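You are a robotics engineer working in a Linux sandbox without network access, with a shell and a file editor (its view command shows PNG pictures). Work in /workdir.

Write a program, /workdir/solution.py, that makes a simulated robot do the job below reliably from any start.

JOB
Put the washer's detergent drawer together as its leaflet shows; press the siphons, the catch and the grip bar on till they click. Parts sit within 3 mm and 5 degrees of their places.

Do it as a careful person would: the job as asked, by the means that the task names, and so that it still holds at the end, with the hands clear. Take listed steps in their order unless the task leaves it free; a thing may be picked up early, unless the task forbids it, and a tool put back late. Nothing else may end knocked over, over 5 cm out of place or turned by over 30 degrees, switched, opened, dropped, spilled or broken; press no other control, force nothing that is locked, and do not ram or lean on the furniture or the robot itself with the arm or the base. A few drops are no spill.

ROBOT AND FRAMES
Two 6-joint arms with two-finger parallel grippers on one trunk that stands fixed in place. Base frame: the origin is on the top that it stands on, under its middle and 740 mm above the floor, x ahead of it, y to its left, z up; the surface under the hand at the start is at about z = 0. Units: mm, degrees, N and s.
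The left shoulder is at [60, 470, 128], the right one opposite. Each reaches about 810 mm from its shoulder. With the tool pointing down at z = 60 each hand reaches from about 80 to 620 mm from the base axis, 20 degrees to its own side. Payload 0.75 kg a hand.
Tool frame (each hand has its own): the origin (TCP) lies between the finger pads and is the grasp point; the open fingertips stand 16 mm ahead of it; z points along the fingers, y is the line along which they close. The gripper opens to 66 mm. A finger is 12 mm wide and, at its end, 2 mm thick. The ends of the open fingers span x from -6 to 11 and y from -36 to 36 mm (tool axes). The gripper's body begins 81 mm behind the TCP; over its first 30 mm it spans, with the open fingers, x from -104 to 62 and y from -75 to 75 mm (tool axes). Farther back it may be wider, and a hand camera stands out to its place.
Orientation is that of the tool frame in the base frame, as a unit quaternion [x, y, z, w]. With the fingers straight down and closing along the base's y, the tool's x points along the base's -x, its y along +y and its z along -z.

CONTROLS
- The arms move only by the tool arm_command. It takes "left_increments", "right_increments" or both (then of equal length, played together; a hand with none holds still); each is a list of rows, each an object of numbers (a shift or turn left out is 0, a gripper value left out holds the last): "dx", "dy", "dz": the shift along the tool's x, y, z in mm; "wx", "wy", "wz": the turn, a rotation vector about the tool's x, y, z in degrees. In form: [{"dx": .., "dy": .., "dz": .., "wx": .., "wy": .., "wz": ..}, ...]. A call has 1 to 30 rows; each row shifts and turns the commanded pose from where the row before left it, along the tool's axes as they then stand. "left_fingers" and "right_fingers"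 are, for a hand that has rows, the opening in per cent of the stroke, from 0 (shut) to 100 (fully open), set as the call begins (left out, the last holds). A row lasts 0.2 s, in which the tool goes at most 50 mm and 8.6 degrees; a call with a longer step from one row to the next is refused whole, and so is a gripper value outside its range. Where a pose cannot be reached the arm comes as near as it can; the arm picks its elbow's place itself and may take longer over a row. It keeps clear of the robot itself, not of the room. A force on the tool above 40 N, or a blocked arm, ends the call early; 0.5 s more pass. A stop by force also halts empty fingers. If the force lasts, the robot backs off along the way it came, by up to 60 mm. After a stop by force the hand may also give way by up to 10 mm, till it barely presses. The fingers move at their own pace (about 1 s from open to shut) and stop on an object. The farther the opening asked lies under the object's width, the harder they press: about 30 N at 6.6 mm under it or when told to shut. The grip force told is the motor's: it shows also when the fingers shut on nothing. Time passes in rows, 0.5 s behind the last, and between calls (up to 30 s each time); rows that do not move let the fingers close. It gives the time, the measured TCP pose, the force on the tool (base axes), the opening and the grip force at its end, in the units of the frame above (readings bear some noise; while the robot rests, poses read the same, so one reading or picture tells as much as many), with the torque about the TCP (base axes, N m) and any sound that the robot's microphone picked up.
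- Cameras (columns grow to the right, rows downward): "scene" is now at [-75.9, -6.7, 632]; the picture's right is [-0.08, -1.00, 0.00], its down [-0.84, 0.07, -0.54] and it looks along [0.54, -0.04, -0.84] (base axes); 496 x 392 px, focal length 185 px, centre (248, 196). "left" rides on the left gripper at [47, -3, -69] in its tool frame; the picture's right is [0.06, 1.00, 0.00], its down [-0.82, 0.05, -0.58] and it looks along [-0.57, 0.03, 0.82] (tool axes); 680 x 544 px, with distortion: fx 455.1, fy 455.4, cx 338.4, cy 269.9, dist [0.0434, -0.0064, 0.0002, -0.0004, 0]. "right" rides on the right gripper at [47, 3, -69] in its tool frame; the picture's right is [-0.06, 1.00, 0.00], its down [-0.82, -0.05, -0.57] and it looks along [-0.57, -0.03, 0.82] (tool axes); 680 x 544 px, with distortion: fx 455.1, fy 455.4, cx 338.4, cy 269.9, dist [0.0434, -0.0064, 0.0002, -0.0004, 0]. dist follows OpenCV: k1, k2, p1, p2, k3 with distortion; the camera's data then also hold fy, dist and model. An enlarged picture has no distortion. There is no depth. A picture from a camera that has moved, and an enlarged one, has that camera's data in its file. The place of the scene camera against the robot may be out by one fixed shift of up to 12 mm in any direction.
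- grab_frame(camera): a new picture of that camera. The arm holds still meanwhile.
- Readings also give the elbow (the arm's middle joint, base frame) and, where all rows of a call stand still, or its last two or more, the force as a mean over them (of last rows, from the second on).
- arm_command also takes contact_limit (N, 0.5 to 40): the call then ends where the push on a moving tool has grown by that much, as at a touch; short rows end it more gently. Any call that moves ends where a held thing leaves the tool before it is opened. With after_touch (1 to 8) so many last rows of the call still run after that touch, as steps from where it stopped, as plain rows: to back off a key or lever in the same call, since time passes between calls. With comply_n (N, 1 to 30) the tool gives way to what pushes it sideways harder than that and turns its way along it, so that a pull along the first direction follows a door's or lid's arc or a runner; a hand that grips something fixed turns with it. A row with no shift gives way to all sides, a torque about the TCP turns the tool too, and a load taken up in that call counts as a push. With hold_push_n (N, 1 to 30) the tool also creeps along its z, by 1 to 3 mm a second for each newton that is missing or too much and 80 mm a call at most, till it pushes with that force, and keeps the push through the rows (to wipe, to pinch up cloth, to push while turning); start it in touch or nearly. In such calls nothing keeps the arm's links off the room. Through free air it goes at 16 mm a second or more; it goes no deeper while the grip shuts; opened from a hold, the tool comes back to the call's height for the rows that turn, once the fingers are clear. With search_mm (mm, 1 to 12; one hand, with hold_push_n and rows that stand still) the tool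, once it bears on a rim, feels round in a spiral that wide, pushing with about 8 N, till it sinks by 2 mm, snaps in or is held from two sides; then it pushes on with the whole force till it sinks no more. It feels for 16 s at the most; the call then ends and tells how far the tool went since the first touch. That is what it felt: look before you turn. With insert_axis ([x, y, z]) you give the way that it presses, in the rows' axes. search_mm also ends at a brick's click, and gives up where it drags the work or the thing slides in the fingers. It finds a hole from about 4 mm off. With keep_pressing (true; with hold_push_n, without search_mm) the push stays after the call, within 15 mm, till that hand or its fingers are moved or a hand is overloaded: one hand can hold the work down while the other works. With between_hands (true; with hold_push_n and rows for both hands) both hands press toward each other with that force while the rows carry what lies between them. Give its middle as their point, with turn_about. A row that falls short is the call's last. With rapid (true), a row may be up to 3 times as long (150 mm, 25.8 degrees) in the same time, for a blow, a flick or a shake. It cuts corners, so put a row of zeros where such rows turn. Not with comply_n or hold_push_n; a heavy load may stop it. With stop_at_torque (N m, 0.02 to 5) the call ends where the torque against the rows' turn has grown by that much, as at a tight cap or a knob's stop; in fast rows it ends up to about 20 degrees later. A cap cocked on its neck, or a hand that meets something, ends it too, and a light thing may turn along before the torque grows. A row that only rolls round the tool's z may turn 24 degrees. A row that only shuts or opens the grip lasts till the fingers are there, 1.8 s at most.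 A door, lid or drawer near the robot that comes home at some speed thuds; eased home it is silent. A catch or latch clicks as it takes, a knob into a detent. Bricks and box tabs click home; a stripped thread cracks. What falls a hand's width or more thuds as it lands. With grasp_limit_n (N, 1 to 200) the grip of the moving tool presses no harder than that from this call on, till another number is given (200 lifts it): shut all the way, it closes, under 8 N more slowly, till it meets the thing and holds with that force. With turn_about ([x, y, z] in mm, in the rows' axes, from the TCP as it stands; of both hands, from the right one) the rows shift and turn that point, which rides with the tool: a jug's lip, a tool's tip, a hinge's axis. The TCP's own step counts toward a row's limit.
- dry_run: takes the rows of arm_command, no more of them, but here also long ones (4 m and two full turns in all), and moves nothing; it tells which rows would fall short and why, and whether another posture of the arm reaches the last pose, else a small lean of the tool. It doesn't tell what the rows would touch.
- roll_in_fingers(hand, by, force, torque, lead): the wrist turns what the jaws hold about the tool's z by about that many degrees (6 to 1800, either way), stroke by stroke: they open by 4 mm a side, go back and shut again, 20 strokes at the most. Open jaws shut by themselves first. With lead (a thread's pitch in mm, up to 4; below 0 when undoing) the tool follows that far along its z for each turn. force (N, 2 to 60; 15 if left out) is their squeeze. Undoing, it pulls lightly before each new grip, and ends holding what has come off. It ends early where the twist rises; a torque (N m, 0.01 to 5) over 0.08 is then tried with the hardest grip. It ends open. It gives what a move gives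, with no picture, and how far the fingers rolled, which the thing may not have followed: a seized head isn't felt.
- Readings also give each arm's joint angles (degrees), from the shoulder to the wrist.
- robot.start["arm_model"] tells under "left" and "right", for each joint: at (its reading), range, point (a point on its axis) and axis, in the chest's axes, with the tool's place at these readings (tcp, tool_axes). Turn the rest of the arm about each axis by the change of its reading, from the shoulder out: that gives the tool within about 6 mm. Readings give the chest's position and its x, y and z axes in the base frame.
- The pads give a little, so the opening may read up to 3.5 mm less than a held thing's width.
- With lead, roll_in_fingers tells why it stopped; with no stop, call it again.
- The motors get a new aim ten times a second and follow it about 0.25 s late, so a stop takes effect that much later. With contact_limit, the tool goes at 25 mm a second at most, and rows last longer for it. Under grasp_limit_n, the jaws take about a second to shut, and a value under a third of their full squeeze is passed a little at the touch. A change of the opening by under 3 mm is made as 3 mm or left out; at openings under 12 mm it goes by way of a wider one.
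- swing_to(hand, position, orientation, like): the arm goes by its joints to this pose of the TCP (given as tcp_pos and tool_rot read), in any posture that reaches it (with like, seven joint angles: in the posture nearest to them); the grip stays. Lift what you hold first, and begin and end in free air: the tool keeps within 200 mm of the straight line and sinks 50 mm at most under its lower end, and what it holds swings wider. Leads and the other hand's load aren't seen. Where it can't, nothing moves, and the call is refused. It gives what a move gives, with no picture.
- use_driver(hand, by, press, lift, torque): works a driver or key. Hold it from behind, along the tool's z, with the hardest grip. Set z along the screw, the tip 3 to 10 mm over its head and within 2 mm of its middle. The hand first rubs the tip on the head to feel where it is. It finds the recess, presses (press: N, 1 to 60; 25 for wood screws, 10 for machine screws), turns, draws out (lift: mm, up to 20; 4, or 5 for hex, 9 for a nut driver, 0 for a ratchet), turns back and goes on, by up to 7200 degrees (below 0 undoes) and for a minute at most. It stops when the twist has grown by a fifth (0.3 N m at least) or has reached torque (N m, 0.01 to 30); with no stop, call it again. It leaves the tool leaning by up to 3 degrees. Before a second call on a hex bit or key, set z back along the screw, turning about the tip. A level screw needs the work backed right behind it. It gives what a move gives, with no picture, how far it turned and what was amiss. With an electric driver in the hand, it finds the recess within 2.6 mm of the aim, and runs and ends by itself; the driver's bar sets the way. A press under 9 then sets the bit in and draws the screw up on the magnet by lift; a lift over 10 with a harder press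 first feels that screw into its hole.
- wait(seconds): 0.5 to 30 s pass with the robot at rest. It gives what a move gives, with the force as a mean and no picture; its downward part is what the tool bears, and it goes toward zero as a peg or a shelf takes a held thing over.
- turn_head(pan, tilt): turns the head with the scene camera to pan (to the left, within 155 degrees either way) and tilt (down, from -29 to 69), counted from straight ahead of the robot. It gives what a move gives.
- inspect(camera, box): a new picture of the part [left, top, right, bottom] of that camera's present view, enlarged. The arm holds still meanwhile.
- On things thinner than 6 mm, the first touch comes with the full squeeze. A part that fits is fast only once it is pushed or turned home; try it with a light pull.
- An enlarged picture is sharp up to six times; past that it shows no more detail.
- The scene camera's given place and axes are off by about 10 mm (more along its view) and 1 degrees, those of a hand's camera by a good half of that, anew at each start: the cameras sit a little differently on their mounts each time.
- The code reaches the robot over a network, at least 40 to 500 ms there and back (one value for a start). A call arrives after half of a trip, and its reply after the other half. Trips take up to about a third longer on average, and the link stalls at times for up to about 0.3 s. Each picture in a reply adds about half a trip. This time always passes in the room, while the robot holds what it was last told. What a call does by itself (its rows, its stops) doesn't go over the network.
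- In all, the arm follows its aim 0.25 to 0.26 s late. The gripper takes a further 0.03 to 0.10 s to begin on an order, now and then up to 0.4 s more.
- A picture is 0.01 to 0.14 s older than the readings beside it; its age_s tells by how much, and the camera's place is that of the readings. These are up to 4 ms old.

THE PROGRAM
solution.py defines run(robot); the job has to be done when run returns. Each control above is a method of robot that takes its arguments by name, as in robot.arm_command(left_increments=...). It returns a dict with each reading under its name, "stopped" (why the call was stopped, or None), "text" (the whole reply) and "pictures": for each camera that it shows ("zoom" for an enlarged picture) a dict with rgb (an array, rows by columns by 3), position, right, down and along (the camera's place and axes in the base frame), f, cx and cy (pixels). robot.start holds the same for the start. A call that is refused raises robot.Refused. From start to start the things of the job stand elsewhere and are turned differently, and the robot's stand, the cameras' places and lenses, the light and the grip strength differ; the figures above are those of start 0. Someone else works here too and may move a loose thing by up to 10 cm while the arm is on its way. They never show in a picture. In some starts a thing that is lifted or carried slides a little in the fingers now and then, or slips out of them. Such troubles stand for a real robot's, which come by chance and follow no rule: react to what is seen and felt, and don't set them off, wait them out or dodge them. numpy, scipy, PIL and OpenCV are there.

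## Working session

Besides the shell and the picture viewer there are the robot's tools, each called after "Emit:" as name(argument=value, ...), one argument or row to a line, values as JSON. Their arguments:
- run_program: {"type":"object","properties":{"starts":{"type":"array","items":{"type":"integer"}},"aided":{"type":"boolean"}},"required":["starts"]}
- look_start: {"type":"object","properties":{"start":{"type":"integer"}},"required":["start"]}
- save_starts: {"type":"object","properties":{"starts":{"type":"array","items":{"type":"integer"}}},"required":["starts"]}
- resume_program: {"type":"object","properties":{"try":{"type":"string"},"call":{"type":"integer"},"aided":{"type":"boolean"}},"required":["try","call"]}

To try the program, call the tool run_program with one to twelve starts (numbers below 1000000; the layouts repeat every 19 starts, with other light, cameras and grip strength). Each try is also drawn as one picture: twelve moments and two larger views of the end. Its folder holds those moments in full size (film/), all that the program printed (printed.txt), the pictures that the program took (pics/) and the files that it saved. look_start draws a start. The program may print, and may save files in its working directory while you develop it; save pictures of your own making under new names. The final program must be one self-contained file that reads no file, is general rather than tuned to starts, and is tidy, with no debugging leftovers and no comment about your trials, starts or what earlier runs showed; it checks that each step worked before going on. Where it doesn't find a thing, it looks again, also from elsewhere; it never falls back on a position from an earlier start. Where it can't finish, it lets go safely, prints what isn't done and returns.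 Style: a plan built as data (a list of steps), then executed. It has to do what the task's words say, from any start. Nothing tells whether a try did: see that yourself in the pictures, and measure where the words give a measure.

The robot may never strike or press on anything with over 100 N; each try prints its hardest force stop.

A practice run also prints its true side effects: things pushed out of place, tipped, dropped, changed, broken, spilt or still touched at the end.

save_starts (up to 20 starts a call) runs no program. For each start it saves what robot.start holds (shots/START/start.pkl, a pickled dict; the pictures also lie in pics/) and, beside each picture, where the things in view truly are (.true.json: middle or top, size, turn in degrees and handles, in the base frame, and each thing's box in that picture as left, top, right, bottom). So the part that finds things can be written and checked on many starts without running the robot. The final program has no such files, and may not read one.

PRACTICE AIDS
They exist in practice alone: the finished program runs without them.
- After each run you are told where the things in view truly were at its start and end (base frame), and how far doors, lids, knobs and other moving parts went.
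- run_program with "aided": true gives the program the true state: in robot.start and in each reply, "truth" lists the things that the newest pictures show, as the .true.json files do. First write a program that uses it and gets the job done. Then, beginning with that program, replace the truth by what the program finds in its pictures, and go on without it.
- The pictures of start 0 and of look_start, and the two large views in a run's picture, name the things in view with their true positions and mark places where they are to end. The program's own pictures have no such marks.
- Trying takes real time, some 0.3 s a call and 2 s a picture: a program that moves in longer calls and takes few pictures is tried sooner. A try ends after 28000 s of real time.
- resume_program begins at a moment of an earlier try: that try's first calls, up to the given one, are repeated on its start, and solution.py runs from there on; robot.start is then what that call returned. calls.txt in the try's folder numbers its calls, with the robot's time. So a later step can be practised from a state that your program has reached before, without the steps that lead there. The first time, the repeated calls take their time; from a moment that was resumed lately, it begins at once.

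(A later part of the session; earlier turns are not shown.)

Emit:
run_program(
  starts=[0,1,2,3,5,7],
)

```text
start 0: the program ran to its end; ended at 443 s after 165 calls; force stops 0; side effects: none; picture: runs/027_start0/film.png
truly, at the start (base frame, mm): long divider middle [251.0, 0.0, 33.0], turned -90.0 degrees; short divider middle [259.0, 310.0, 40.0], turned -90.0 degrees; liquid flap middle [319.0, 310.0, 40.0], turned -90.0 degrees; softener cup middle [343.0, -392.0, 39.0], turned -58.0 degrees; bleach cup middle [400.0, -258.0, 39.0], turned -94.0 degrees; front panel middle [449.0, 239.0, 46.0], turned -90.0 degrees; softener siphon middle [427.0, -345.0, 22.0], turned -104.0 degrees; bleach siphon middle [529.0, -379.0, 22.0], turned 24.0 degrees; release catch middle [233.0, -298.0, 18.0], turned 58.0 degrees; grip bar middle [419.0, 287.0, 17.0], turned -104.0 degrees; drawer body middle [389.0, 3.0, 37.0], turned -90.0 degrees; detergent drawer board middle [379.0, 10.0, 12.0], turned -90.0 degrees; detergent drawer leaflet middle [649.0, 10.0, 133.0], turned -90.0 degrees
truly, at the end (base frame, mm): long divider middle [393.0, -3.0, 39.0], turned -90.0 degrees; short divider middle [361.0, -48.0, 46.0], turned 0.0 degrees; liquid flap middle [361.0, 42.0, 46.0], turned 0.0 degrees; softener cup middle [343.0, -392.0, 39.0], turned -58.0 degrees; bleach cup middle [400.0, -258.0, 39.0], turned -94.0 degrees; front panel middle [449.0, 238.0, 46.0], turned -90.0 degrees; softener siphon middle [427.0, -345.0, 22.0], turned -104.0 degrees; bleach siphon middle [529.0, -379.0, 22.0], turned 24.0 degrees; release catch middle [233.0, -298.0, 18.0], turned 58.0 degrees; grip bar middle [419.0, 287.0, 17.0], turned -104.0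 degrees; drawer body middle [390.0, 1.0, 37.0], turned -90.0 degrees; detergent drawer board middle [379.0, 10.0, 12.0], turned -90.0 degrees; detergent drawer leaflet middle [649.0, 10.0, 133.0], turned -90.0 degrees
Traceback (most recent call last):
  File "solution.py", line 1998, in run
    try: dev_run(robot)
         ~~~~~~~^^^^^^^
  File "solution.py", line 2021, in dev_run
    for step in PLAN: do_step(b, step)
                      ~~~~~~~^^^^^^^^^
  File "solution.py", line 2016, in do_step
    f.check()
    ~~~~~~~^^
  File "solution.py", line 1881, in check
    views = [self.sight(self.arm, slide=0.01), self.view]
             ~~~~~~~~~~^^^^^^^^^^^^^^^^^^^^^^
  File "solution.py", line 1778, in sight
    raise Setback("the drawer body isn't where it was")
<run_path>.Setback: the drawer body isn't where it was

start 1: the program ran to its end; ended at 424 s after 153 calls; force stops 0; side effects: drawer flap is still touched; picture: runs/027_start1/film.png
truly, at the start (base frame, mm): long divider middle [251.0, 0.0, 33.0], turned -90.0 degrees; short divider middle [259.0, 310.0, 40.0], turned -90.0 degrees; liquid flap middle [319.0, 310.0, 40.0], turned -90.0 degrees; softener cup middle [555.0, -363.0, 38.0], turned -173.0 degrees; bleach cup middle [384.0, -230.0, 39.0], turned -90.0 degrees; front panel middle [411.0, 398.0, 46.0], turned 93.0 degrees; softener siphon middle [437.0, -467.0, 13.0], turned 87.0 degrees; bleach siphon middle [461.0, -405.0, 16.0], turned -38.0 degrees; release catch middle [323.0, -272.0, 18.0], turned 178.0 degrees; grip bar middle [555.0, 291.0, 15.0], turned -104.0 degrees; drawer body middle [389.0, 4.0, 37.0], turned -90.0 degrees; detergent drawer board middle [379.0, 10.0, 12.0], turned -90.0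 degrees; detergent drawer leaflet middle [649.0, 10.0, 133.0], turned -90.0 degrees
truly, at the end (base frame, mm): long divider middle [393.0, -3.0, 39.0], turned -90.0 degrees; short divider middle [259.0, 310.0, 40.0], turned -90.0 degrees; liquid flap middle [361.0, 45.0, 112.0], turned -1.0 degrees; softener cup middle [557.0, -363.0, 38.0], turned -174.0 degrees; bleach cup middle [385.0, -230.0, 39.0], turned -90.0 degrees; front panel middle [412.0, 397.0, 46.0], turned 93.0 degrees; softener siphon middle [437.0, -467.0, 13.0], turned 87.0 degrees; bleach siphon middle [461.0, -405.0, 16.0], turned -38.0 degrees; grip bar middle [556.0, 291.0, 15.0], turned -104.0 degrees; drawer body middle [392.0, 1.0, 37.0], turned -90.0 degrees; detergent drawer board middle [379.0, 10.0, 12.0], turned -90.0 degrees; detergent drawer leaflet middle [649.0, 10.0, 133.0], turned -90.0 degrees
File "solution.py", line 2021, in dev_run
    for step in PLAN: do_step(b, step)
                      ~~~~~~~^^^^^^^^^
  File "solution.py", line 2003, in do_step
    f = Fitting(b, step, fetch(b, step)); f.insert(); arm = f.arm
                                          ~~~~~~~~^^
  File "solution.py", line 1858, in insert
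    arm.glide(self.goal(top + 12), 3)
    ~~~~~~~~~^^^^^^^^^^^^^^^^^^^^^^^^
  File "solution.py", line 953, in glide
    self.follow(self.line(goal, pace), trust=trust)
                ~~~~~~~~~^^^^^^^^^^^^
  File "solution.py", line 949, in line
    raise Setback(f"the way is out of the {self.hand} arm's reach")
<run_path>.Setback: the way is out of the left arm's reach

start 2: the program ran to its end; ended at 371 s after 148 calls; force stops 0; side effects: none; picture: runs/027_start2/film.png
truly, at the start (base frame, mm): long divider middle [251.0, 0.0, 33.0], turned -90.0 degrees; short divider middle [259.0, 310.0, 40.0], turned -90.0 degrees; liquid flap middle [319.0, 310.0, 40.0], turned -90.0 degrees; softener cup middle [357.0, -397.0, 39.0], turned 151.0 degrees; bleach cup middle [384.0, -230.0, 39.0], turned -90.0 degrees; front panel middle [432.0, 262.0, 46.0], turned -72.0 degrees; softener siphon middle [479.0, -253.0, 22.0], turned -71.0 degrees; bleach siphon middle [505.0, -376.0, 22.0], turned -70.0 degrees; release catch middle [175.0, -49.0, 9.0], turned -143.0 degrees; grip bar middle [494.0, 388.0, 17.0], turned 158.0 degrees; drawer body middle [389.0, 3.0, 37.0], turned -90.0 degrees; detergent drawer board middle [379.0, 10.0, 12.0], turned -90.0 degrees; detergent drawer leaflet middle [649.0, 10.0, 133.0], turned -90.0 degrees
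truly, at the end (base frame, mm): long divider middle [392.0, -1.0, 39.0], turned -90.0 degrees; short divider middle [259.0, 310.0, 40.0], turned -90.0 degrees; liquid flap middle [361.0, 44.0, 46.0], turned -1.0 degrees; front panel middle [432.0, 262.0, 46.0], turned -72.0 degrees; softener siphon middle [479.0, -253.0, 22.0], turned -71.0 degrees; bleach siphon middle [505.0, -376.0, 22.0], turned -70.0 degrees; release catch middle [175.0, -49.0, 9.0], turned -143.0 degrees; grip bar middle [494.0, 388.0, 17.0], turned 158.0 degrees; drawer body middle [389.0, 3.0, 37.0], turned -90.0 degrees; detergent drawer board middle [379.0, 10.0, 12.0], turned -90.0 degrees; detergent drawer leaflet middle [649.0, 10.0, 133.0], turned -90.0 degrees
Traceback (most recent call last):
  File "solution.py", line 1998, in run
    try: dev_run(robot)
         ~~~~~~~^^^^^^^
  File "solution.py", line 2021, in dev_run
    for step in PLAN: do_step(b, step)
                      ~~~~~~~^^^^^^^^^
  File "solution.py", line 2003, in do_step
    f = Fitting(b, step, fetch(b, step)); f.insert(); arm = f.arm
                         ~~~~~^^^^^^^^^
  File "solution.py", line 1922, in fetch
    bench.locate(part)
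    ~~~~~~~~~~~~^^^^^^
  File "solution.py", line 1521, in locate
    raise Setback(f"the {part.name} can't be made out")
<run_path>.Setback: the short divider can't be made out

start 3: the program ran to its end; ended at 446 s after 162 calls; force stops 0; side effects: none; picture: runs/027_start3/film.png
truly, at the start (base frame, mm): long divider middle [251.0, -50.0, 33.0], turned -90.0 degrees; short divider middle [259.0, 260.0, 40.0], turned -90.0 degrees; liquid flap middle [319.0, 260.0, 40.0], turned -90.0 degrees; softener cup middle [507.0, -341.0, 39.0], turned 90.0 degrees; bleach cup middle [390.0, -324.0, 39.0], turned 177.0 degrees; front panel middle [422.0, 219.0, 46.0], turned 160.0 degrees; softener siphon middle [399.0, -467.0, 16.0], turned -101.0 degrees; bleach siphon middle [353.0, -420.0, 22.0], turned 27.0 degrees; release catch middle [210.0, 36.0, 18.0], turned 35.0 degrees; grip bar middle [389.0, 355.0, 17.0], turned -161.0 degrees; drawer body middle [389.0, -47.0, 37.0], turned -90.0 degrees; detergent drawer board middle [379.0, -40.0, 12.0], turned -90.0 degrees; detergent drawer leaflet middle [649.0, -40.0, 133.0], turned -90.0 degrees
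truly, at the end (base frame, mm): long divider middle [388.0, -51.0, 39.0], turned -92.0 degrees; short divider middle [355.0, -96.0, 46.0], turned 179.0 degrees; liquid flap middle [358.0, -5.0, 46.0], turned 179.0 degrees; softener cup middle [507.0, -341.0, 39.0], turned 90.0 degrees; bleach cup middle [390.0, -324.0, 39.0], turned 177.0 degrees; front panel middle [422.0, 219.0, 46.0], turned 159.0 degrees; softener siphon middle [399.0, -467.0, 16.0], turned -101.0 degrees; bleach siphon middle [353.0, -420.0, 22.0], turned 27.0 degrees; release catch middle [210.0, 36.0, 18.0], turned 34.0 degrees; grip bar middle [389.0, 355.0, 17.0], turned -161.0 degrees; drawer body middle [385.0, -48.0, 37.0], turned -92.0 degrees; detergent drawer board middle [379.0, -40.0, 12.0], turned -90.0 degrees; detergent drawer leaflet middle [649.0, -40.0, 133.0], turned -90.0 degrees
Traceback (most recent call last):
  File "solution.py", line 1998, in run
    try: dev_run(robot)
         ~~~~~~~^^^^^^^
  File "solution.py", line 2021, in dev_run
    for step in PLAN: do_step(b, step)
                      ~~~~~~~^^^^^^^^^
  File "solution.py", line 2016, in do_step
    f.check()
    ~~~~~~~^^
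  File "solution.py", line 1880, in check
    self.view = self.sight(self.arm.mate, self.view)
                ~~~~~~~~~~^^^^^^^^^^^^^^^^^^^^^^^^^^
  File "solution.py", line 1778, in sight
    raise Setback("the drawer body isn't where it was")
<run_path>.Setback: the drawer body isn't where it was

start 5: the program ran to its end; ended at 31 s after 13 calls; force stops 0; side effects: none; picture: runs/027_start5/film.png
truly, at the start (base frame, mm): long divider middle [251.0, 0.0, 33.0], turned -90.0 degrees; short divider middle [259.0, 310.0, 40.0], turned -90.0 degrees; liquid flap middle [319.0, 310.0, 40.0], turned -90.0 degrees; softener cup middle [477.0, -269.0, 39.0], turned 30.0 degrees; bleach cup middle [353.0, -413.0, 36.0], turned -2.0 degrees; front panel middle [456.0, 416.0, 46.0], turned -137.0 degrees; softener siphon middle [535.0, -365.0, 22.0], turned 101.0 degrees; bleach siphon middle [352.0, -310.0, 22.0], turned -109.0 degrees; release catch middle [303.0, -282.0, 18.0], turned 32.0 degrees; grip bar middle [532.0, 289.0, 17.0], turned 155.0 degrees; drawer body middle [389.0, 4.0, 37.0], turned -90.0 degrees; detergent drawer board middle [379.0, 10.0, 12.0], turned -90.0 degrees; detergent drawer leaflet middle [649.0, 10.0, 133.0], turned -90.0 degrees
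truly, at the end (base frame, mm): long divider middle [251.0, 0.0, 33.0], turned -90.0 degrees; short divider middle [259.0, 310.0, 40.0], turned -90.0 degrees; liquid flap middle [319.0, 310.0, 40.0], turned -90.0 degrees; softener cup middle [477.0, -269.0, 39.0], turned 30.0 degrees; bleach cup middle [353.0, -413.0, 36.0], turned -2.0 degrees; front panel middle [456.0, 416.0, 46.0], turned -137.0 degrees; softener siphon middle [535.0, -365.0, 22.0], turned 101.0 degrees; bleach siphon middle [352.0, -310.0, 22.0], turned -109.0 degrees; release catch middle [303.0, -282.0, 18.0], turned 32.0 degrees; grip bar middle [532.0, 289.0, 17.0], turned 155.0 degrees; drawer body middle [389.0, 4.0, 37.0], turned -90.0 degrees; detergent drawer board middle [379.0, 10.0, 12.0], turned -90.0 degrees; detergent drawer leaflet middle [649.0, 10.0, 133.0], turned -90.0 degrees; new impeller middle [239.0, -770.0, 13.0], turned -90.0 degrees
Traceback (most recent call last):
  File "solution.py", line 1998, in run
    try: dev_run(robot)
         ~~~~~~~^^^^^^^
  File "solution.py", line 2020, in dev_run
    b = Bench(robot); b.survey(); checkpoint(b, 'survey')
                      ~~~~~~~~^^
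  File "solution.py", line 1479, in survey
    self.calibrate(arm)
    ~~~~~~~~~~~~~~^^^^^
  File "solution.py", line 1451, in calibrate
    raise Setback(f"the {arm.hand} camera doesn't find the drawer body")
<run_path>.Setback: the left camera doesn't find the drawer body

start 7: the program ran to its end; ended at 538 s after 195 calls; force stops 0; side effects: drawer flap is still touched; picture: runs/027_start7/film.png
truly, at the start (base frame, mm): long divider middle [201.0, 0.0, 33.0], turned -90.0 degrees; short divider middle [209.0, 310.0, 40.0], turned -90.0 degrees; liquid flap middle [269.0, 310.0, 40.0], turned -90.0 degrees; softener cup middle [424.0, -230.0, 39.0], turned -90.0 degrees; bleach cup middle [342.0, -271.0, 39.0], turned -163.0 degrees; front panel middle [306.0, 406.0, 46.0], turned 107.0 degrees; softener siphon middle [324.0, -416.0, 16.0], turned -66.0 degrees; bleach siphon middle [457.0, -381.0, 22.0], turned -30.0 degrees; drawer body middle [339.0, 4.0, 37.0], turned -90.0 degrees; detergent drawer board middle [329.0, 10.0, 12.0], turned -90.0 degrees; detergent drawer leaflet middle [602.0, 37.0, 133.0], turned -90.0 degrees
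truly, at the end (base frame, mm): long divider middle [343.0, 0.0, 39.0], turned -90.0 degrees; short divider middle [209.0, 310.0, 40.0], turned -90.0 degrees; liquid flap middle [312.0, 44.0, 108.0], turned 179.0 degrees; softener cup middle [424.0, -230.0, 39.0], turned -90.0 degrees; bleach cup middle [342.0, -271.0, 39.0], turned -163.0 degrees; front panel middle [306.0, 406.0, 46.0], turned 107.0 degrees; softener siphon middle [324.0, -416.0, 16.0], turned -66.0 degrees; release catch middle [166.0, -5.0, 18.0], turned 119.0 degrees; grip bar middle [353.0, 331.0, 17.0], turned -61.0 degrees; drawer body middle [341.0, 4.0, 37.0], turned -90.0 degrees; detergent drawer board middle [329.0, 10.0, 12.0], turned -90.0 degrees; detergent drawer leaflet middle [602.0, 37.0, 133.0], turned -90.0 degrees
Traceback (most recent call last):
  File "solution.py", line 1998, in run
    try: dev_run(robot)
         ~~~~~~~^^^^^^^
  File "solution.py", line 2021, in dev_run
    for step in PLAN: do_step(b, step)
                      ~~~~~~~^^^^^^^^^
  File "solution.py", line 2003, in do_step
    f = Fitting(b, step, fetch(b, step)); f.insert(); arm = f.arm
                                          ~~~~~~~~^^
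  File "solution.py", line 1866, in insert
    raise Setback(f"the {self.part.name} doesn't go in")
<run_path>.Setback: the liquid flap doesn't go in
```

```bash
cd /workdir; for d in runs/027*; do echo $d; grep "STEP\|retry\|check score\|Setback\|Error\|NoWay\|press h\|SOUND\|STOPPED\|plan " $d/dev.txt | cut -c1-170; done
```

```text
runs/027_start0
[41 117s] STEP long divider
[45 127s] plan part=long divider hand=left final=True leans=(29.92 30.00) width=3 joints=[47.3 34.8 76.0 27.7 50.5 -54.9]
[78 204s] v038_check score=0.86 off=[0.61 -0.02 0.05 -0.02 -0.55 -0.01]
[79 210s] STEP liquid flap
[83 220s] plan part=liquid flap hand=left final=True leans=(19.88 20.00) width=3 joints=[61.1 30.0 78.7 -18.4 64.1 -109.2]
[119 308s] v053_check score=0.88 off=[1.19 -0.99 0.27 -0.20 0.15 -0.10]
[121 319s] STEP short divider
[125 330s] plan part=short divider hand=left final=True leans=(39.94 40.00) width=3 joints=[71.4 44.8 59.4 -40.0 68.7 -93.0]
    raise Setback("the drawer body isn't where it was")
<run_path>.Setback: the drawer body isn't where it was
runs/027_start1
[41 116s] STEP long divider
[45 126s] plan part=long divider hand=left final=True leans=(30.10 30.00) width=3 joints=[46.2 34.6 76.4 30.0 51.1 -55.4]
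[81 211s] v039_check score=0.84 off=[-0.00 -0.17 -0.19 -0.01 -0.26 0.04]
[82 217s] STEP liquid flap
[86 228s] plan part=liquid flap hand=left final=True leans=(19.98 20.00) width=3 joints=[60.1 29.8 79.3 -16.4 64.5 -109.3]
[117 316s] retry 
[134 366s] retry 
[151 420s] retry 
    raise Setback(f"the way is out of the {self.hand} arm's reach")
<run_path>.Setback: the way is out of the left arm's reach
runs/027_start2
[41 106s] STEP long divider
[47 122s] plan part=long divider hand=left final=True leans=(20.05 20.00) width=3 joints=[50.5 37.1 68.9 15.1 57.0 -46.4]
[82 197s] v041_check score=0.77 off=[0.48 0.58 0.03 -0.03 -0.43 0.11]
[83 202s] STEP liquid flap
[87 212s] plan part=liquid flap hand=left final=True leans=(9.95 10.00) width=3 joints=[58.5 31.4 74.5 -8.3 67.4 -119.9]
[126 301s] v058_check score=0.85 off=[1.19 0.05 -0.11 -0.26 0.17 -0.40]
[128 312s] STEP short divider
    raise Setback(f"the {part.name} can't be made out")
<run_path>.Setback: the short divider can't be made out
runs/027_start3
[40 120s] STEP long divider
[44 131s] plan part=long divider hand=right final=True leans=(20.08 20.00) width=3 joints=[46.5 31.2 79.4 16.6 56.2 -51.8]
[79 214s] v038_check score=0.81 off=[0.64 0.08 -0.15 -0.15 -0.48 0.02]
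[80 221s] STEP liquid flap
[84 233s] plan part=liquid flap hand=left final=True leans=(30.00 30.00) width=3 joints=[67.8 36.4 71.1 -30.3 63.8 -105.0]
[119 319s] v052_check score=0.67 off=[1.05 -0.72 -1.89 -0.22 0.46 -0.67]
[121 331s] STEP short divider
[125 342s] plan part=short divider hand=left final=True leans=(60.13 60.00) width=3 joints=[77.9 57.3 46.2 -63.1 73.1 91.9]
    raise Setback("the drawer body isn't where it was")
<run_path>.Setback: the drawer body isn't where it was
runs/027_start5
    raise Setback(f"the {arm.hand} camera doesn't find the drawer body")
<run_path>.Setback: the left camera doesn't find the drawer body
runs/027_start7
[41 112s] STEP long divider
[45 121s] plan part=long divider hand=right final=True leans=(20.00 20.00) width=3 joints=[52.3 31.5 78.8 19.4 55.4 -45.4]
[81 202s] v038_check score=0.76 off=[0.15 0.13 0.04 -0.06 -0.38 0.04]
[82 208s] STEP liquid flap
[86 220s] plan part=liquid flap hand=left final=True leans=(0.30 0.00) width=3 joints=[59.0 30.7 75.0 0.49 76.1 -118.6]
[118 312s] retry 
[147 399s] retry 
[166 454s] retry 
[193 535s] retry 
    raise Setback(f"the {self.part.name} doesn't go in")
<run_path>.Setback: the liquid flap doesn't go in
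```

```bash
cd /workdir; wc -l dev/*.py dev/devtail.txt; cat dev/a_geom.py dev/b_models.py
```

```text
   270 dev/a_geom.py
    73 dev/b_models.py
    46 dev/base0.py
    52 dev/bundle.py
   326 dev/c_vision.py
   108 dev/d_arm.py
   229 dev/e_arm.py
   183 dev/f_parts.py
   331 dev/g_bench.py
   129 dev/h_grasp.py
   238 dev/i_hands.py
    42 dev/j_plan.py
    12 dev/jl.py
    62 dev/k0.py
    23 dev/loc9.py
    16 dev/loc9b.py
    51 dev/measure.py
    12 dev/mont.py
    30 dev/off.py
    80 dev/v0.py
    70 dev/devtail.txt
  2383 total
"""Puts the washer's detergent drawer together, in the order of its leaflet.

Every part has a small model made of boxes and cylinders. The hand cameras fit these models to the
edges in their pictures; one hand carries a part while the other watches it from the side, and the
part is steered into its place on the drawer body by what both cameras measure.
Units are mm, degrees and N. Poses are 4 x 4 matrices.
"""
import itertools
from contextlib import suppress
from dataclasses import dataclass, field
from functools import cache, cached_property

import cv2
import numpy as np
from scipy.spatial import ConvexHull
from scipy.spatial.distance import cdist
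from scipy.spatial.transform import Rotation

# ---------------------------------------------------------------- poses

X, Y, UP = np.eye(3)


def rot(vector):
    return cv2.Rodrigues(np.radians(np.asarray(vector, float)))[0]


def rot_x(angle):
    return rot([angle, 0, 0])


def rot_y(angle):
    return rot([0, angle, 0])


def rot_z(angle):
    return rot([0, 0, angle])


def rotvec(pose):
    return np.degrees(Rotation.from_matrix(pose[:3, :3]).as_rotvec())


def frame(point=(0, 0, 0), axes=None):
    pose = np.eye(4)
    pose[:3, 3] = point
    if axes is not None:
        pose[:3, :3] = axes
    return pose


def inv(pose):
    return frame(-pose[:3, :3].T @ pose[:3, 3], pose[:3, :3].T)


def apply(pose, points):
    return np.asarray(points, float) @ pose[:3, :3].T + pose[:3, 3]


def unit(vector):
    vector = np.asarray(vector, float)
    return vector / (np.linalg.norm(vector, axis=-1, keepdims=True) + 1e-12)


def norm(vector):
    return float(np.linalg.norm(vector))


def shifted(pose, shift):
    return frame(shift) @ pose


def nudged(pose, twist, pivot=None):
    """The pose shifted by twist[:3] and turned by twist[3:] about a pivot (its origin if none)."""
    pivot = pose[:3, 3] if pivot is None else pivot
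    turn = rot(twist[3:])
    return frame(turn @ (pose[:3, 3] - pivot) + pivot + twist[:3], turn @ pose[:3, :3])


def twist_between(start, end, pivot=None):
    """The twist with which `nudged` takes start to end."""
    pivot = start[:3, 3] if pivot is None else pivot
    motion = end @ inv(start)
    return np.r_[apply(motion, pivot) - pivot, rotvec(motion)]


def blend(start, end, share):
    return nudged(start, share * twist_between(start, end))


def angle_between(first, second):
    return float(np.degrees(np.arccos(np.clip(unit(first) @ unit(second), -1, 1))))


# ---------------------------------------------------------------- shapes

def box(x, y, z, bevel=0.0):
    """A box between the given (low, high) pairs; a single number is a width about zero."""
    spans = [(-s / 2, s / 2) if np.isscalar(s) else (min(s), max(s)) for s in (x, y, z)]
    return [s[0] for s in spans] + [s[1] for s in spans] + [bevel]


def rod(radius, z, x=0.0, y=0.0, chamfer=0.0):
    """An upright cylinder, with a chamfer round its top."""
    return [x, y, radius, z[0], z[1], chamfer]


def ring(radius, z, x=0.0, y=0.0, spacing=0.8):
    """Points and tangents of a level circle."""
    angles = np.linspace(0, 2 * np.pi, 4 * int(2 + np.pi * radius / spacing / 2), endpoint=False)
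    out = np.stack([np.cos(angles), np.sin(angles), 0 * angles], 1)
    return out * radius + [x, y, z], np.cross(UP, out)


def line(start, end):
    """Points and tangents of a straight edge."""
    shares = spread(0, 1, 1 / norm(end - start))
    return start + shares[:, None] * (end - start), np.tile(unit(end - start), (len(shares), 1))


def outline(x, y, z):
    """The edges of a level rectangle."""
    corners = np.array([[x[0], y[0], z], [x[1], y[0], z], [x[1], y[1], z], [x[0], y[1], z]], float)
    return [line(start, end) for start, end in zip(corners, np.roll(corners, -1, 0))]


def spread(low, high, spacing):
    count = max(1, int(round((high - low) / spacing)))
    return low + (np.arange(count) + 0.5) * (high - low) / count


class Shape:
    """A union of boxes and upright cylinders, with the edges that a camera can see on it."""

    def __init__(self, boxes=(), rods=(), marks=(), spacing=1.0):
        self.boxes = np.array(boxes, float).reshape(-1, 7)
        self.rods = np.array(rods, float).reshape(-1, 6)
        self.marks = marks
        self.spacing = spacing
        corners = [np.array(list(itertools.product(*zip(b[:3], b[3:6])))) for b in self.boxes]
        corners += [np.concatenate([ring(r, z, x, y, r / 2)[0] for z in (low, high)])
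                    for x, y, r, low, high, _ in self.rods]
        self.splits = np.cumsum([len(hull) for hull in corners])[:-1]
        self.corners = np.concatenate(corners)
        self.low, self.high = self.corners.min(0), self.corners.max(0)
        self.middle = (self.low + self.high) / 2
        self.radius = norm(self.high - self.middle)
        self.bounds = self if len(corners) == 1 else Shape([[*self.low, *self.high, 0]])
        self.creases = None

    def distance(self, points):
        """Signed distance of points from the surface."""
        best = np.full(len(points), np.inf)
        if len(self.boxes):
            over = np.maximum(self.boxes[:, :3] - points[:, None], points[:, None] - self.boxes[:, 3:6])
            outside = np.sqrt((np.maximum(over, 0) ** 2).sum(2))
            best = (outside + np.minimum(over.max(2), 0)).min(1)
        for x, y, radius, low, high, _ in self.rods:
            side = np.hypot(points[:, 0] - x, points[:, 1] - y) - radius
            end = np.maximum(low - points[:, 2], points[:, 2] - high)
            gap = np.hypot(np.maximum(side, 0), np.maximum(end, 0)) + np.minimum(np.maximum(side, end), 0)
            best = np.minimum(best, gap)
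        return best

    def hides(self, points, eye, margin=-0.05):
        """Which points are hidden from the eye by this shape, grown by a margin."""
        rays = (points - eye).astype(np.float32)
        rays[np.abs(rays) < 1e-6] = 1e-6
        hidden = np.zeros(len(points), bool)
        if len(self.boxes):
            enter, leave = np.float32(0), np.float32(1)
            for axis in range(3):
                step = 1 / rays[:, axis]
                low = np.outer((self.boxes[:, axis] - margin - eye[axis]).astype(np.float32), step)
                high = np.outer((self.boxes[:, axis + 3] + margin - eye[axis]).astype(np.float32), step)
                enter = np.maximum(enter, np.minimum(low, high))
                leave = np.minimum(leave, np.maximum(low, high))
            hidden |= (enter < leave).any(0)
        rays = rays.astype(float)
        for x, y, radius, low, high, chamfer in self.rods:
            offset = eye[:2] - [x, y]
            square, along = (rays[:, :2] ** 2).sum(1), rays[:, :2] @ offset
            root = np.sqrt(np.maximum(along ** 2 - square * (offset @ offset - (radius + margin) ** 2), 0))
            ends = np.outer([low - margin - eye[2], high - chamfer + margin - eye[2]], 1 / rays[:, 2])
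            enter = np.maximum(np.maximum((-along - root) / square, ends.min(0)), 0)
            hidden |= enter < np.minimum(np.minimum((-along + root) / square, ends.max(0)), 1)
        return hidden

    def raw_creases(self):
        """Rows of point, tangent, the two face normals and the bevel, along all edges of the solids."""
        rows = []

        def add(points, tangents, first, second, bevel):
            parts = [np.broadcast_to(part, points.shape) for part in (points, tangents, first, second)]
            rows.append(np.concatenate(parts + [np.full((len(points), 1), bevel)], 1))

        axes = np.eye(3)
        for b in self.boxes:
            for axis, one, two in itertools.product(range(3), (0, 1), (0, 1)):
                i, j = (axis + 1) % 3, (axis + 2) % 3
                steps = spread(b[axis] + b[6], b[axis + 3] - b[6], self.spacing)
                points = np.outer(steps, axes[axis]) + axes[i] * b[i + 3 * one] + axes[j] * b[j + 3 * two]
                add(points, axes[axis], axes[i] * (2 * one - 1), axes[j] * (2 * two - 1), b[6])
        for x, y, radius, low, high, chamfer in self.rods:
            for size, height, side in ((radius, low, -1), (radius - chamfer, high, 1)):
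                points, tangents = ring(size, height, x, y)
                out = np.cross(tangents, UP)
                add(points, tangents, unit(out + UP) if chamfer and side > 0 else out, side * UP, 0)
        return np.concatenate(rows)

    def free_creases(self, rows):
        """Which of these lie on an outer edge of the whole shape."""
        points, first, second = rows[:, :3], rows[:, 6:9], rows[:, 9:12]
        probes = (first + second, first - second, second - first)
        free = np.all([self.distance(points + 0.1 * probe) > 0 for probe in probes], 0)
        return free | (np.abs((first * second).sum(1)) > 0.5)

    def edges(self, eye):
        """Points, tangents and outward normals (zero off the outline) of the edges that face the eye."""
        if self.creases is None:
            rows = self.raw_creases()
            self.creases = rows[self.free_creases(rows)]
        points, tangents, first, second = np.split(self.creases[:, :12], 4, 1)
        sight = unit(eye - points)
        facing = np.stack([(first * sight).sum(1), (second * sight).sum(1)])
        rim = facing.min(0) < 0.03
        out = unit(np.cross(tangents, sight))
        out *= np.sign((out * (first + second)).sum(1))[:, None]
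        rounding = np.where(rim[:, None], out, unit(first + second)) - first - second
        keep = facing.max(0) > 0
        found = [(points[keep], (rounding * self.creases[:, 12:])[keep], tangents[keep], (out * rim[:, None])[keep])]
        for x, y, radius, low, high, chamfer in self.rods:
            offset = eye[:2] - [x, y]
            if norm(offset) > 1.5 * radius:
                heights = np.outer(spread(low, high - chamfer, 0.8), UP)
                for side in (-1, 1):
                    angle = np.arctan2(offset[1], offset[0]) + side * np.arccos(radius / norm(offset))
                    out = np.array([np.cos(angle), np.sin(angle), 0]) + 0 * heights
                    found.append((heights + [x, y, 0] + radius * out, 0 * out, UP + 0 * out, out))
        found += [(points, 0 * points, tangents, 0 * points) for points, tangents in self.marks]
        return [np.concatenate(part) for part in zip(*found)]

    @cache
    def skin(self, spacing):
        """Points spread over the surface."""
        points = []
        for b in self.boxes:
            steps = [np.linspace(b[i], b[i + 3], 2 + int((b[i + 3] - b[i]) / spacing)) for i in range(3)]
            grid = np.stack(np.meshgrid(*steps), -1).reshape(-1, 3)
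            points.append(grid[((grid == b[:3]) | (grid == b[3:6])).any(1)])
        for x, y, radius, low, high, _ in self.rods:
            heights = np.linspace(low, high, 2 + int((high - low) / spacing))
            points += [ring(radius, z, x, y, spacing)[0] for z in heights]
        return np.concatenate(points)


class Screen:
    """A convex piece of the robot, in a camera's frame, that hides what lies behind it."""

    def __init__(self, corners, margin):
        planes = np.unique(ConvexHull(corners).equations.round(5), axis=0)
        self.normals, self.limits = planes[:, :3], margin - planes[:, 3]

    def hides(self, points):
        rates = points @ self.normals.T
        shares = self.limits / np.where(np.abs(rates) < 1e-9, 1e-9, rates)
        enter = np.where(rates < 0, shares, 0).max(1, initial=0)
        return enter < np.where(rates >= 0, shares, 1).min(1, initial=1)


# ---------------------------------------------------------------- the parts
# A part's z points up and its x and y lie along the body's once it is fitted.

SIGNS = (-1, 1)
BOARD_TOP, MAT_TOP = 9.0, 11.0
BOARD_X, BOARD_Y = (-178, 158), (-400, 420)
RACKS = {"long divider": (-134.5, 0), "liquid flap": (-70, 310), "short divider": (-130, 310)}


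def body_shape():
    """The drawer body: x across it, y along it toward the front panel, z up from its underside."""
    boxes = [box(132, 260, (0.5, 4), 0.6)]
    for side in SIGNS:
        boxes += [box((62.9 * side, 66 * side), 260, (4, 52), 0.6),
                  box(125.8, (126.9 * side, 130 * side), (4, 52), 0.6),
                  box((38 * side, 42 * side), (130, 134), (0.5, 50), 0.9),
                  box((38 * side, 47.9 * side), (134, 137), (0.5, 50), 0.9)]
        boxes += [box((5 + 1.95 * way, 5 + 5.05 * way), (120.7 * side, 126.9 * side), (4, 48), 0.9) for way in SIGNS]
        boxes += [box((-62.9, -56.7), (y + 1.95 * side, y + 5.05 * side), (4, 48), 0.9) for y in (-45, 45)]
    boxes += [box((14, 56), (y - 1.5, y + 1.5), (4, 16), 0.9) for y in (110, 26, 20, -44)]
    boxes += [box((28, 42), (-97, -73), (4, 36), 0.9), box((32, 38), (-93, -77), (36, 48), 0.9)]
    strokes = [edge for y in (-84.8, -3.2, 3.2) for edge in outline((-37.5, -22), (y - 1.6, y + 1.6), 4.2)]
    return Shape(boxes, marks=strokes)


def board_shape():
    """The board with its mat, racks and pegs, from the table's top under the middle of the drawer."""
    boxes = [box(BOARD_X, BOARD_Y, (0, BOARD_TOP), 1.0), box(170, (-150, 175), (BOARD_TOP, MAT_TOP), 0.3)]
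    for side, end in itertools.product(SIGNS, SIGNS):
        for (x, y), half in zip(RACKS.values(), (95, 20, 20)):
            boxes.append(box((x + 2 * side, x + 10 * side), (y + end * half - 5, y + end * half + 5), (9, 23), 0.8))
    boxes += [box((45, 75), (241.5 + 8 * side, 241.5 + 16 * side), (9, 21), 0.8) for side in SIGNS]
    return Shape(boxes, [rod(4.4, (9, 23), x, -325, 1.0) for x in (-5, 85)], spacing=2.0)


def long_divider_shape():
    ribs = [box((-7.6, -1.5), (y + 1.95 * side, y + 5.05 * side), (0, 44), 0.9) for y in (-45, 45) for side in SIGNS]
    return Shape([box(3, 253, (0, 48), 0.6)] + ribs)


def plate_shape():
    return Shape([box(65.1, 3, (0, 48), 0.6), box(24, 3, (48, 62), 0.6)], spacing=0.7)


def cup_shape(length):
    boxes, half = [box(54, length, (0, 3), 0.6)], length / 2
    for side in SIGNS:
        end = ((half - 3) * side, half * side)
        boxes += [box((24 * side, 27 * side), length, (3, 42), 0.6), box(48, end, (3, 42), 0.6),
                  box(24, end, (42, 60), 0.6)]
    return Shape(boxes, [rod(8, (3, 6)), rod(5, (6, 38), chamfer=0.9)])


def siphon_shape():
    return Shape(rods=[rod(8.5, (0, 32)), rod(14, (32, 35)), rod(8, (35, 53), chamfer=1.6)], spacing=0.8)


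def catch_shape():
    return Shape([box(13, 23, (0, 13), 0.7), box(18, 32, (13, 24.3), 0.7)],
                 marks=outline((-3.7, 3.7), (-8.5, 8.5), -0.01), spacing=0.5)


def panel_shape():
    boxes = [box(152, 14, (0, 66), 2.5)]
    for side in SIGNS:
        boxes += [box((48.5 * side, 52 * side), (-11, -7), (0, 50), 0.6),
                  box((42.5 * side, 52 * side), (-14, -11), (0, 50), 0.6)]
    return Shape(boxes, [rod(3, (66, 74), 30 * side, 0, 1.0) for side in SIGNS])


def bar_shape():
    return Shape([box(90, 16, (0, 15), 1.0)], spacing=0.7)
```

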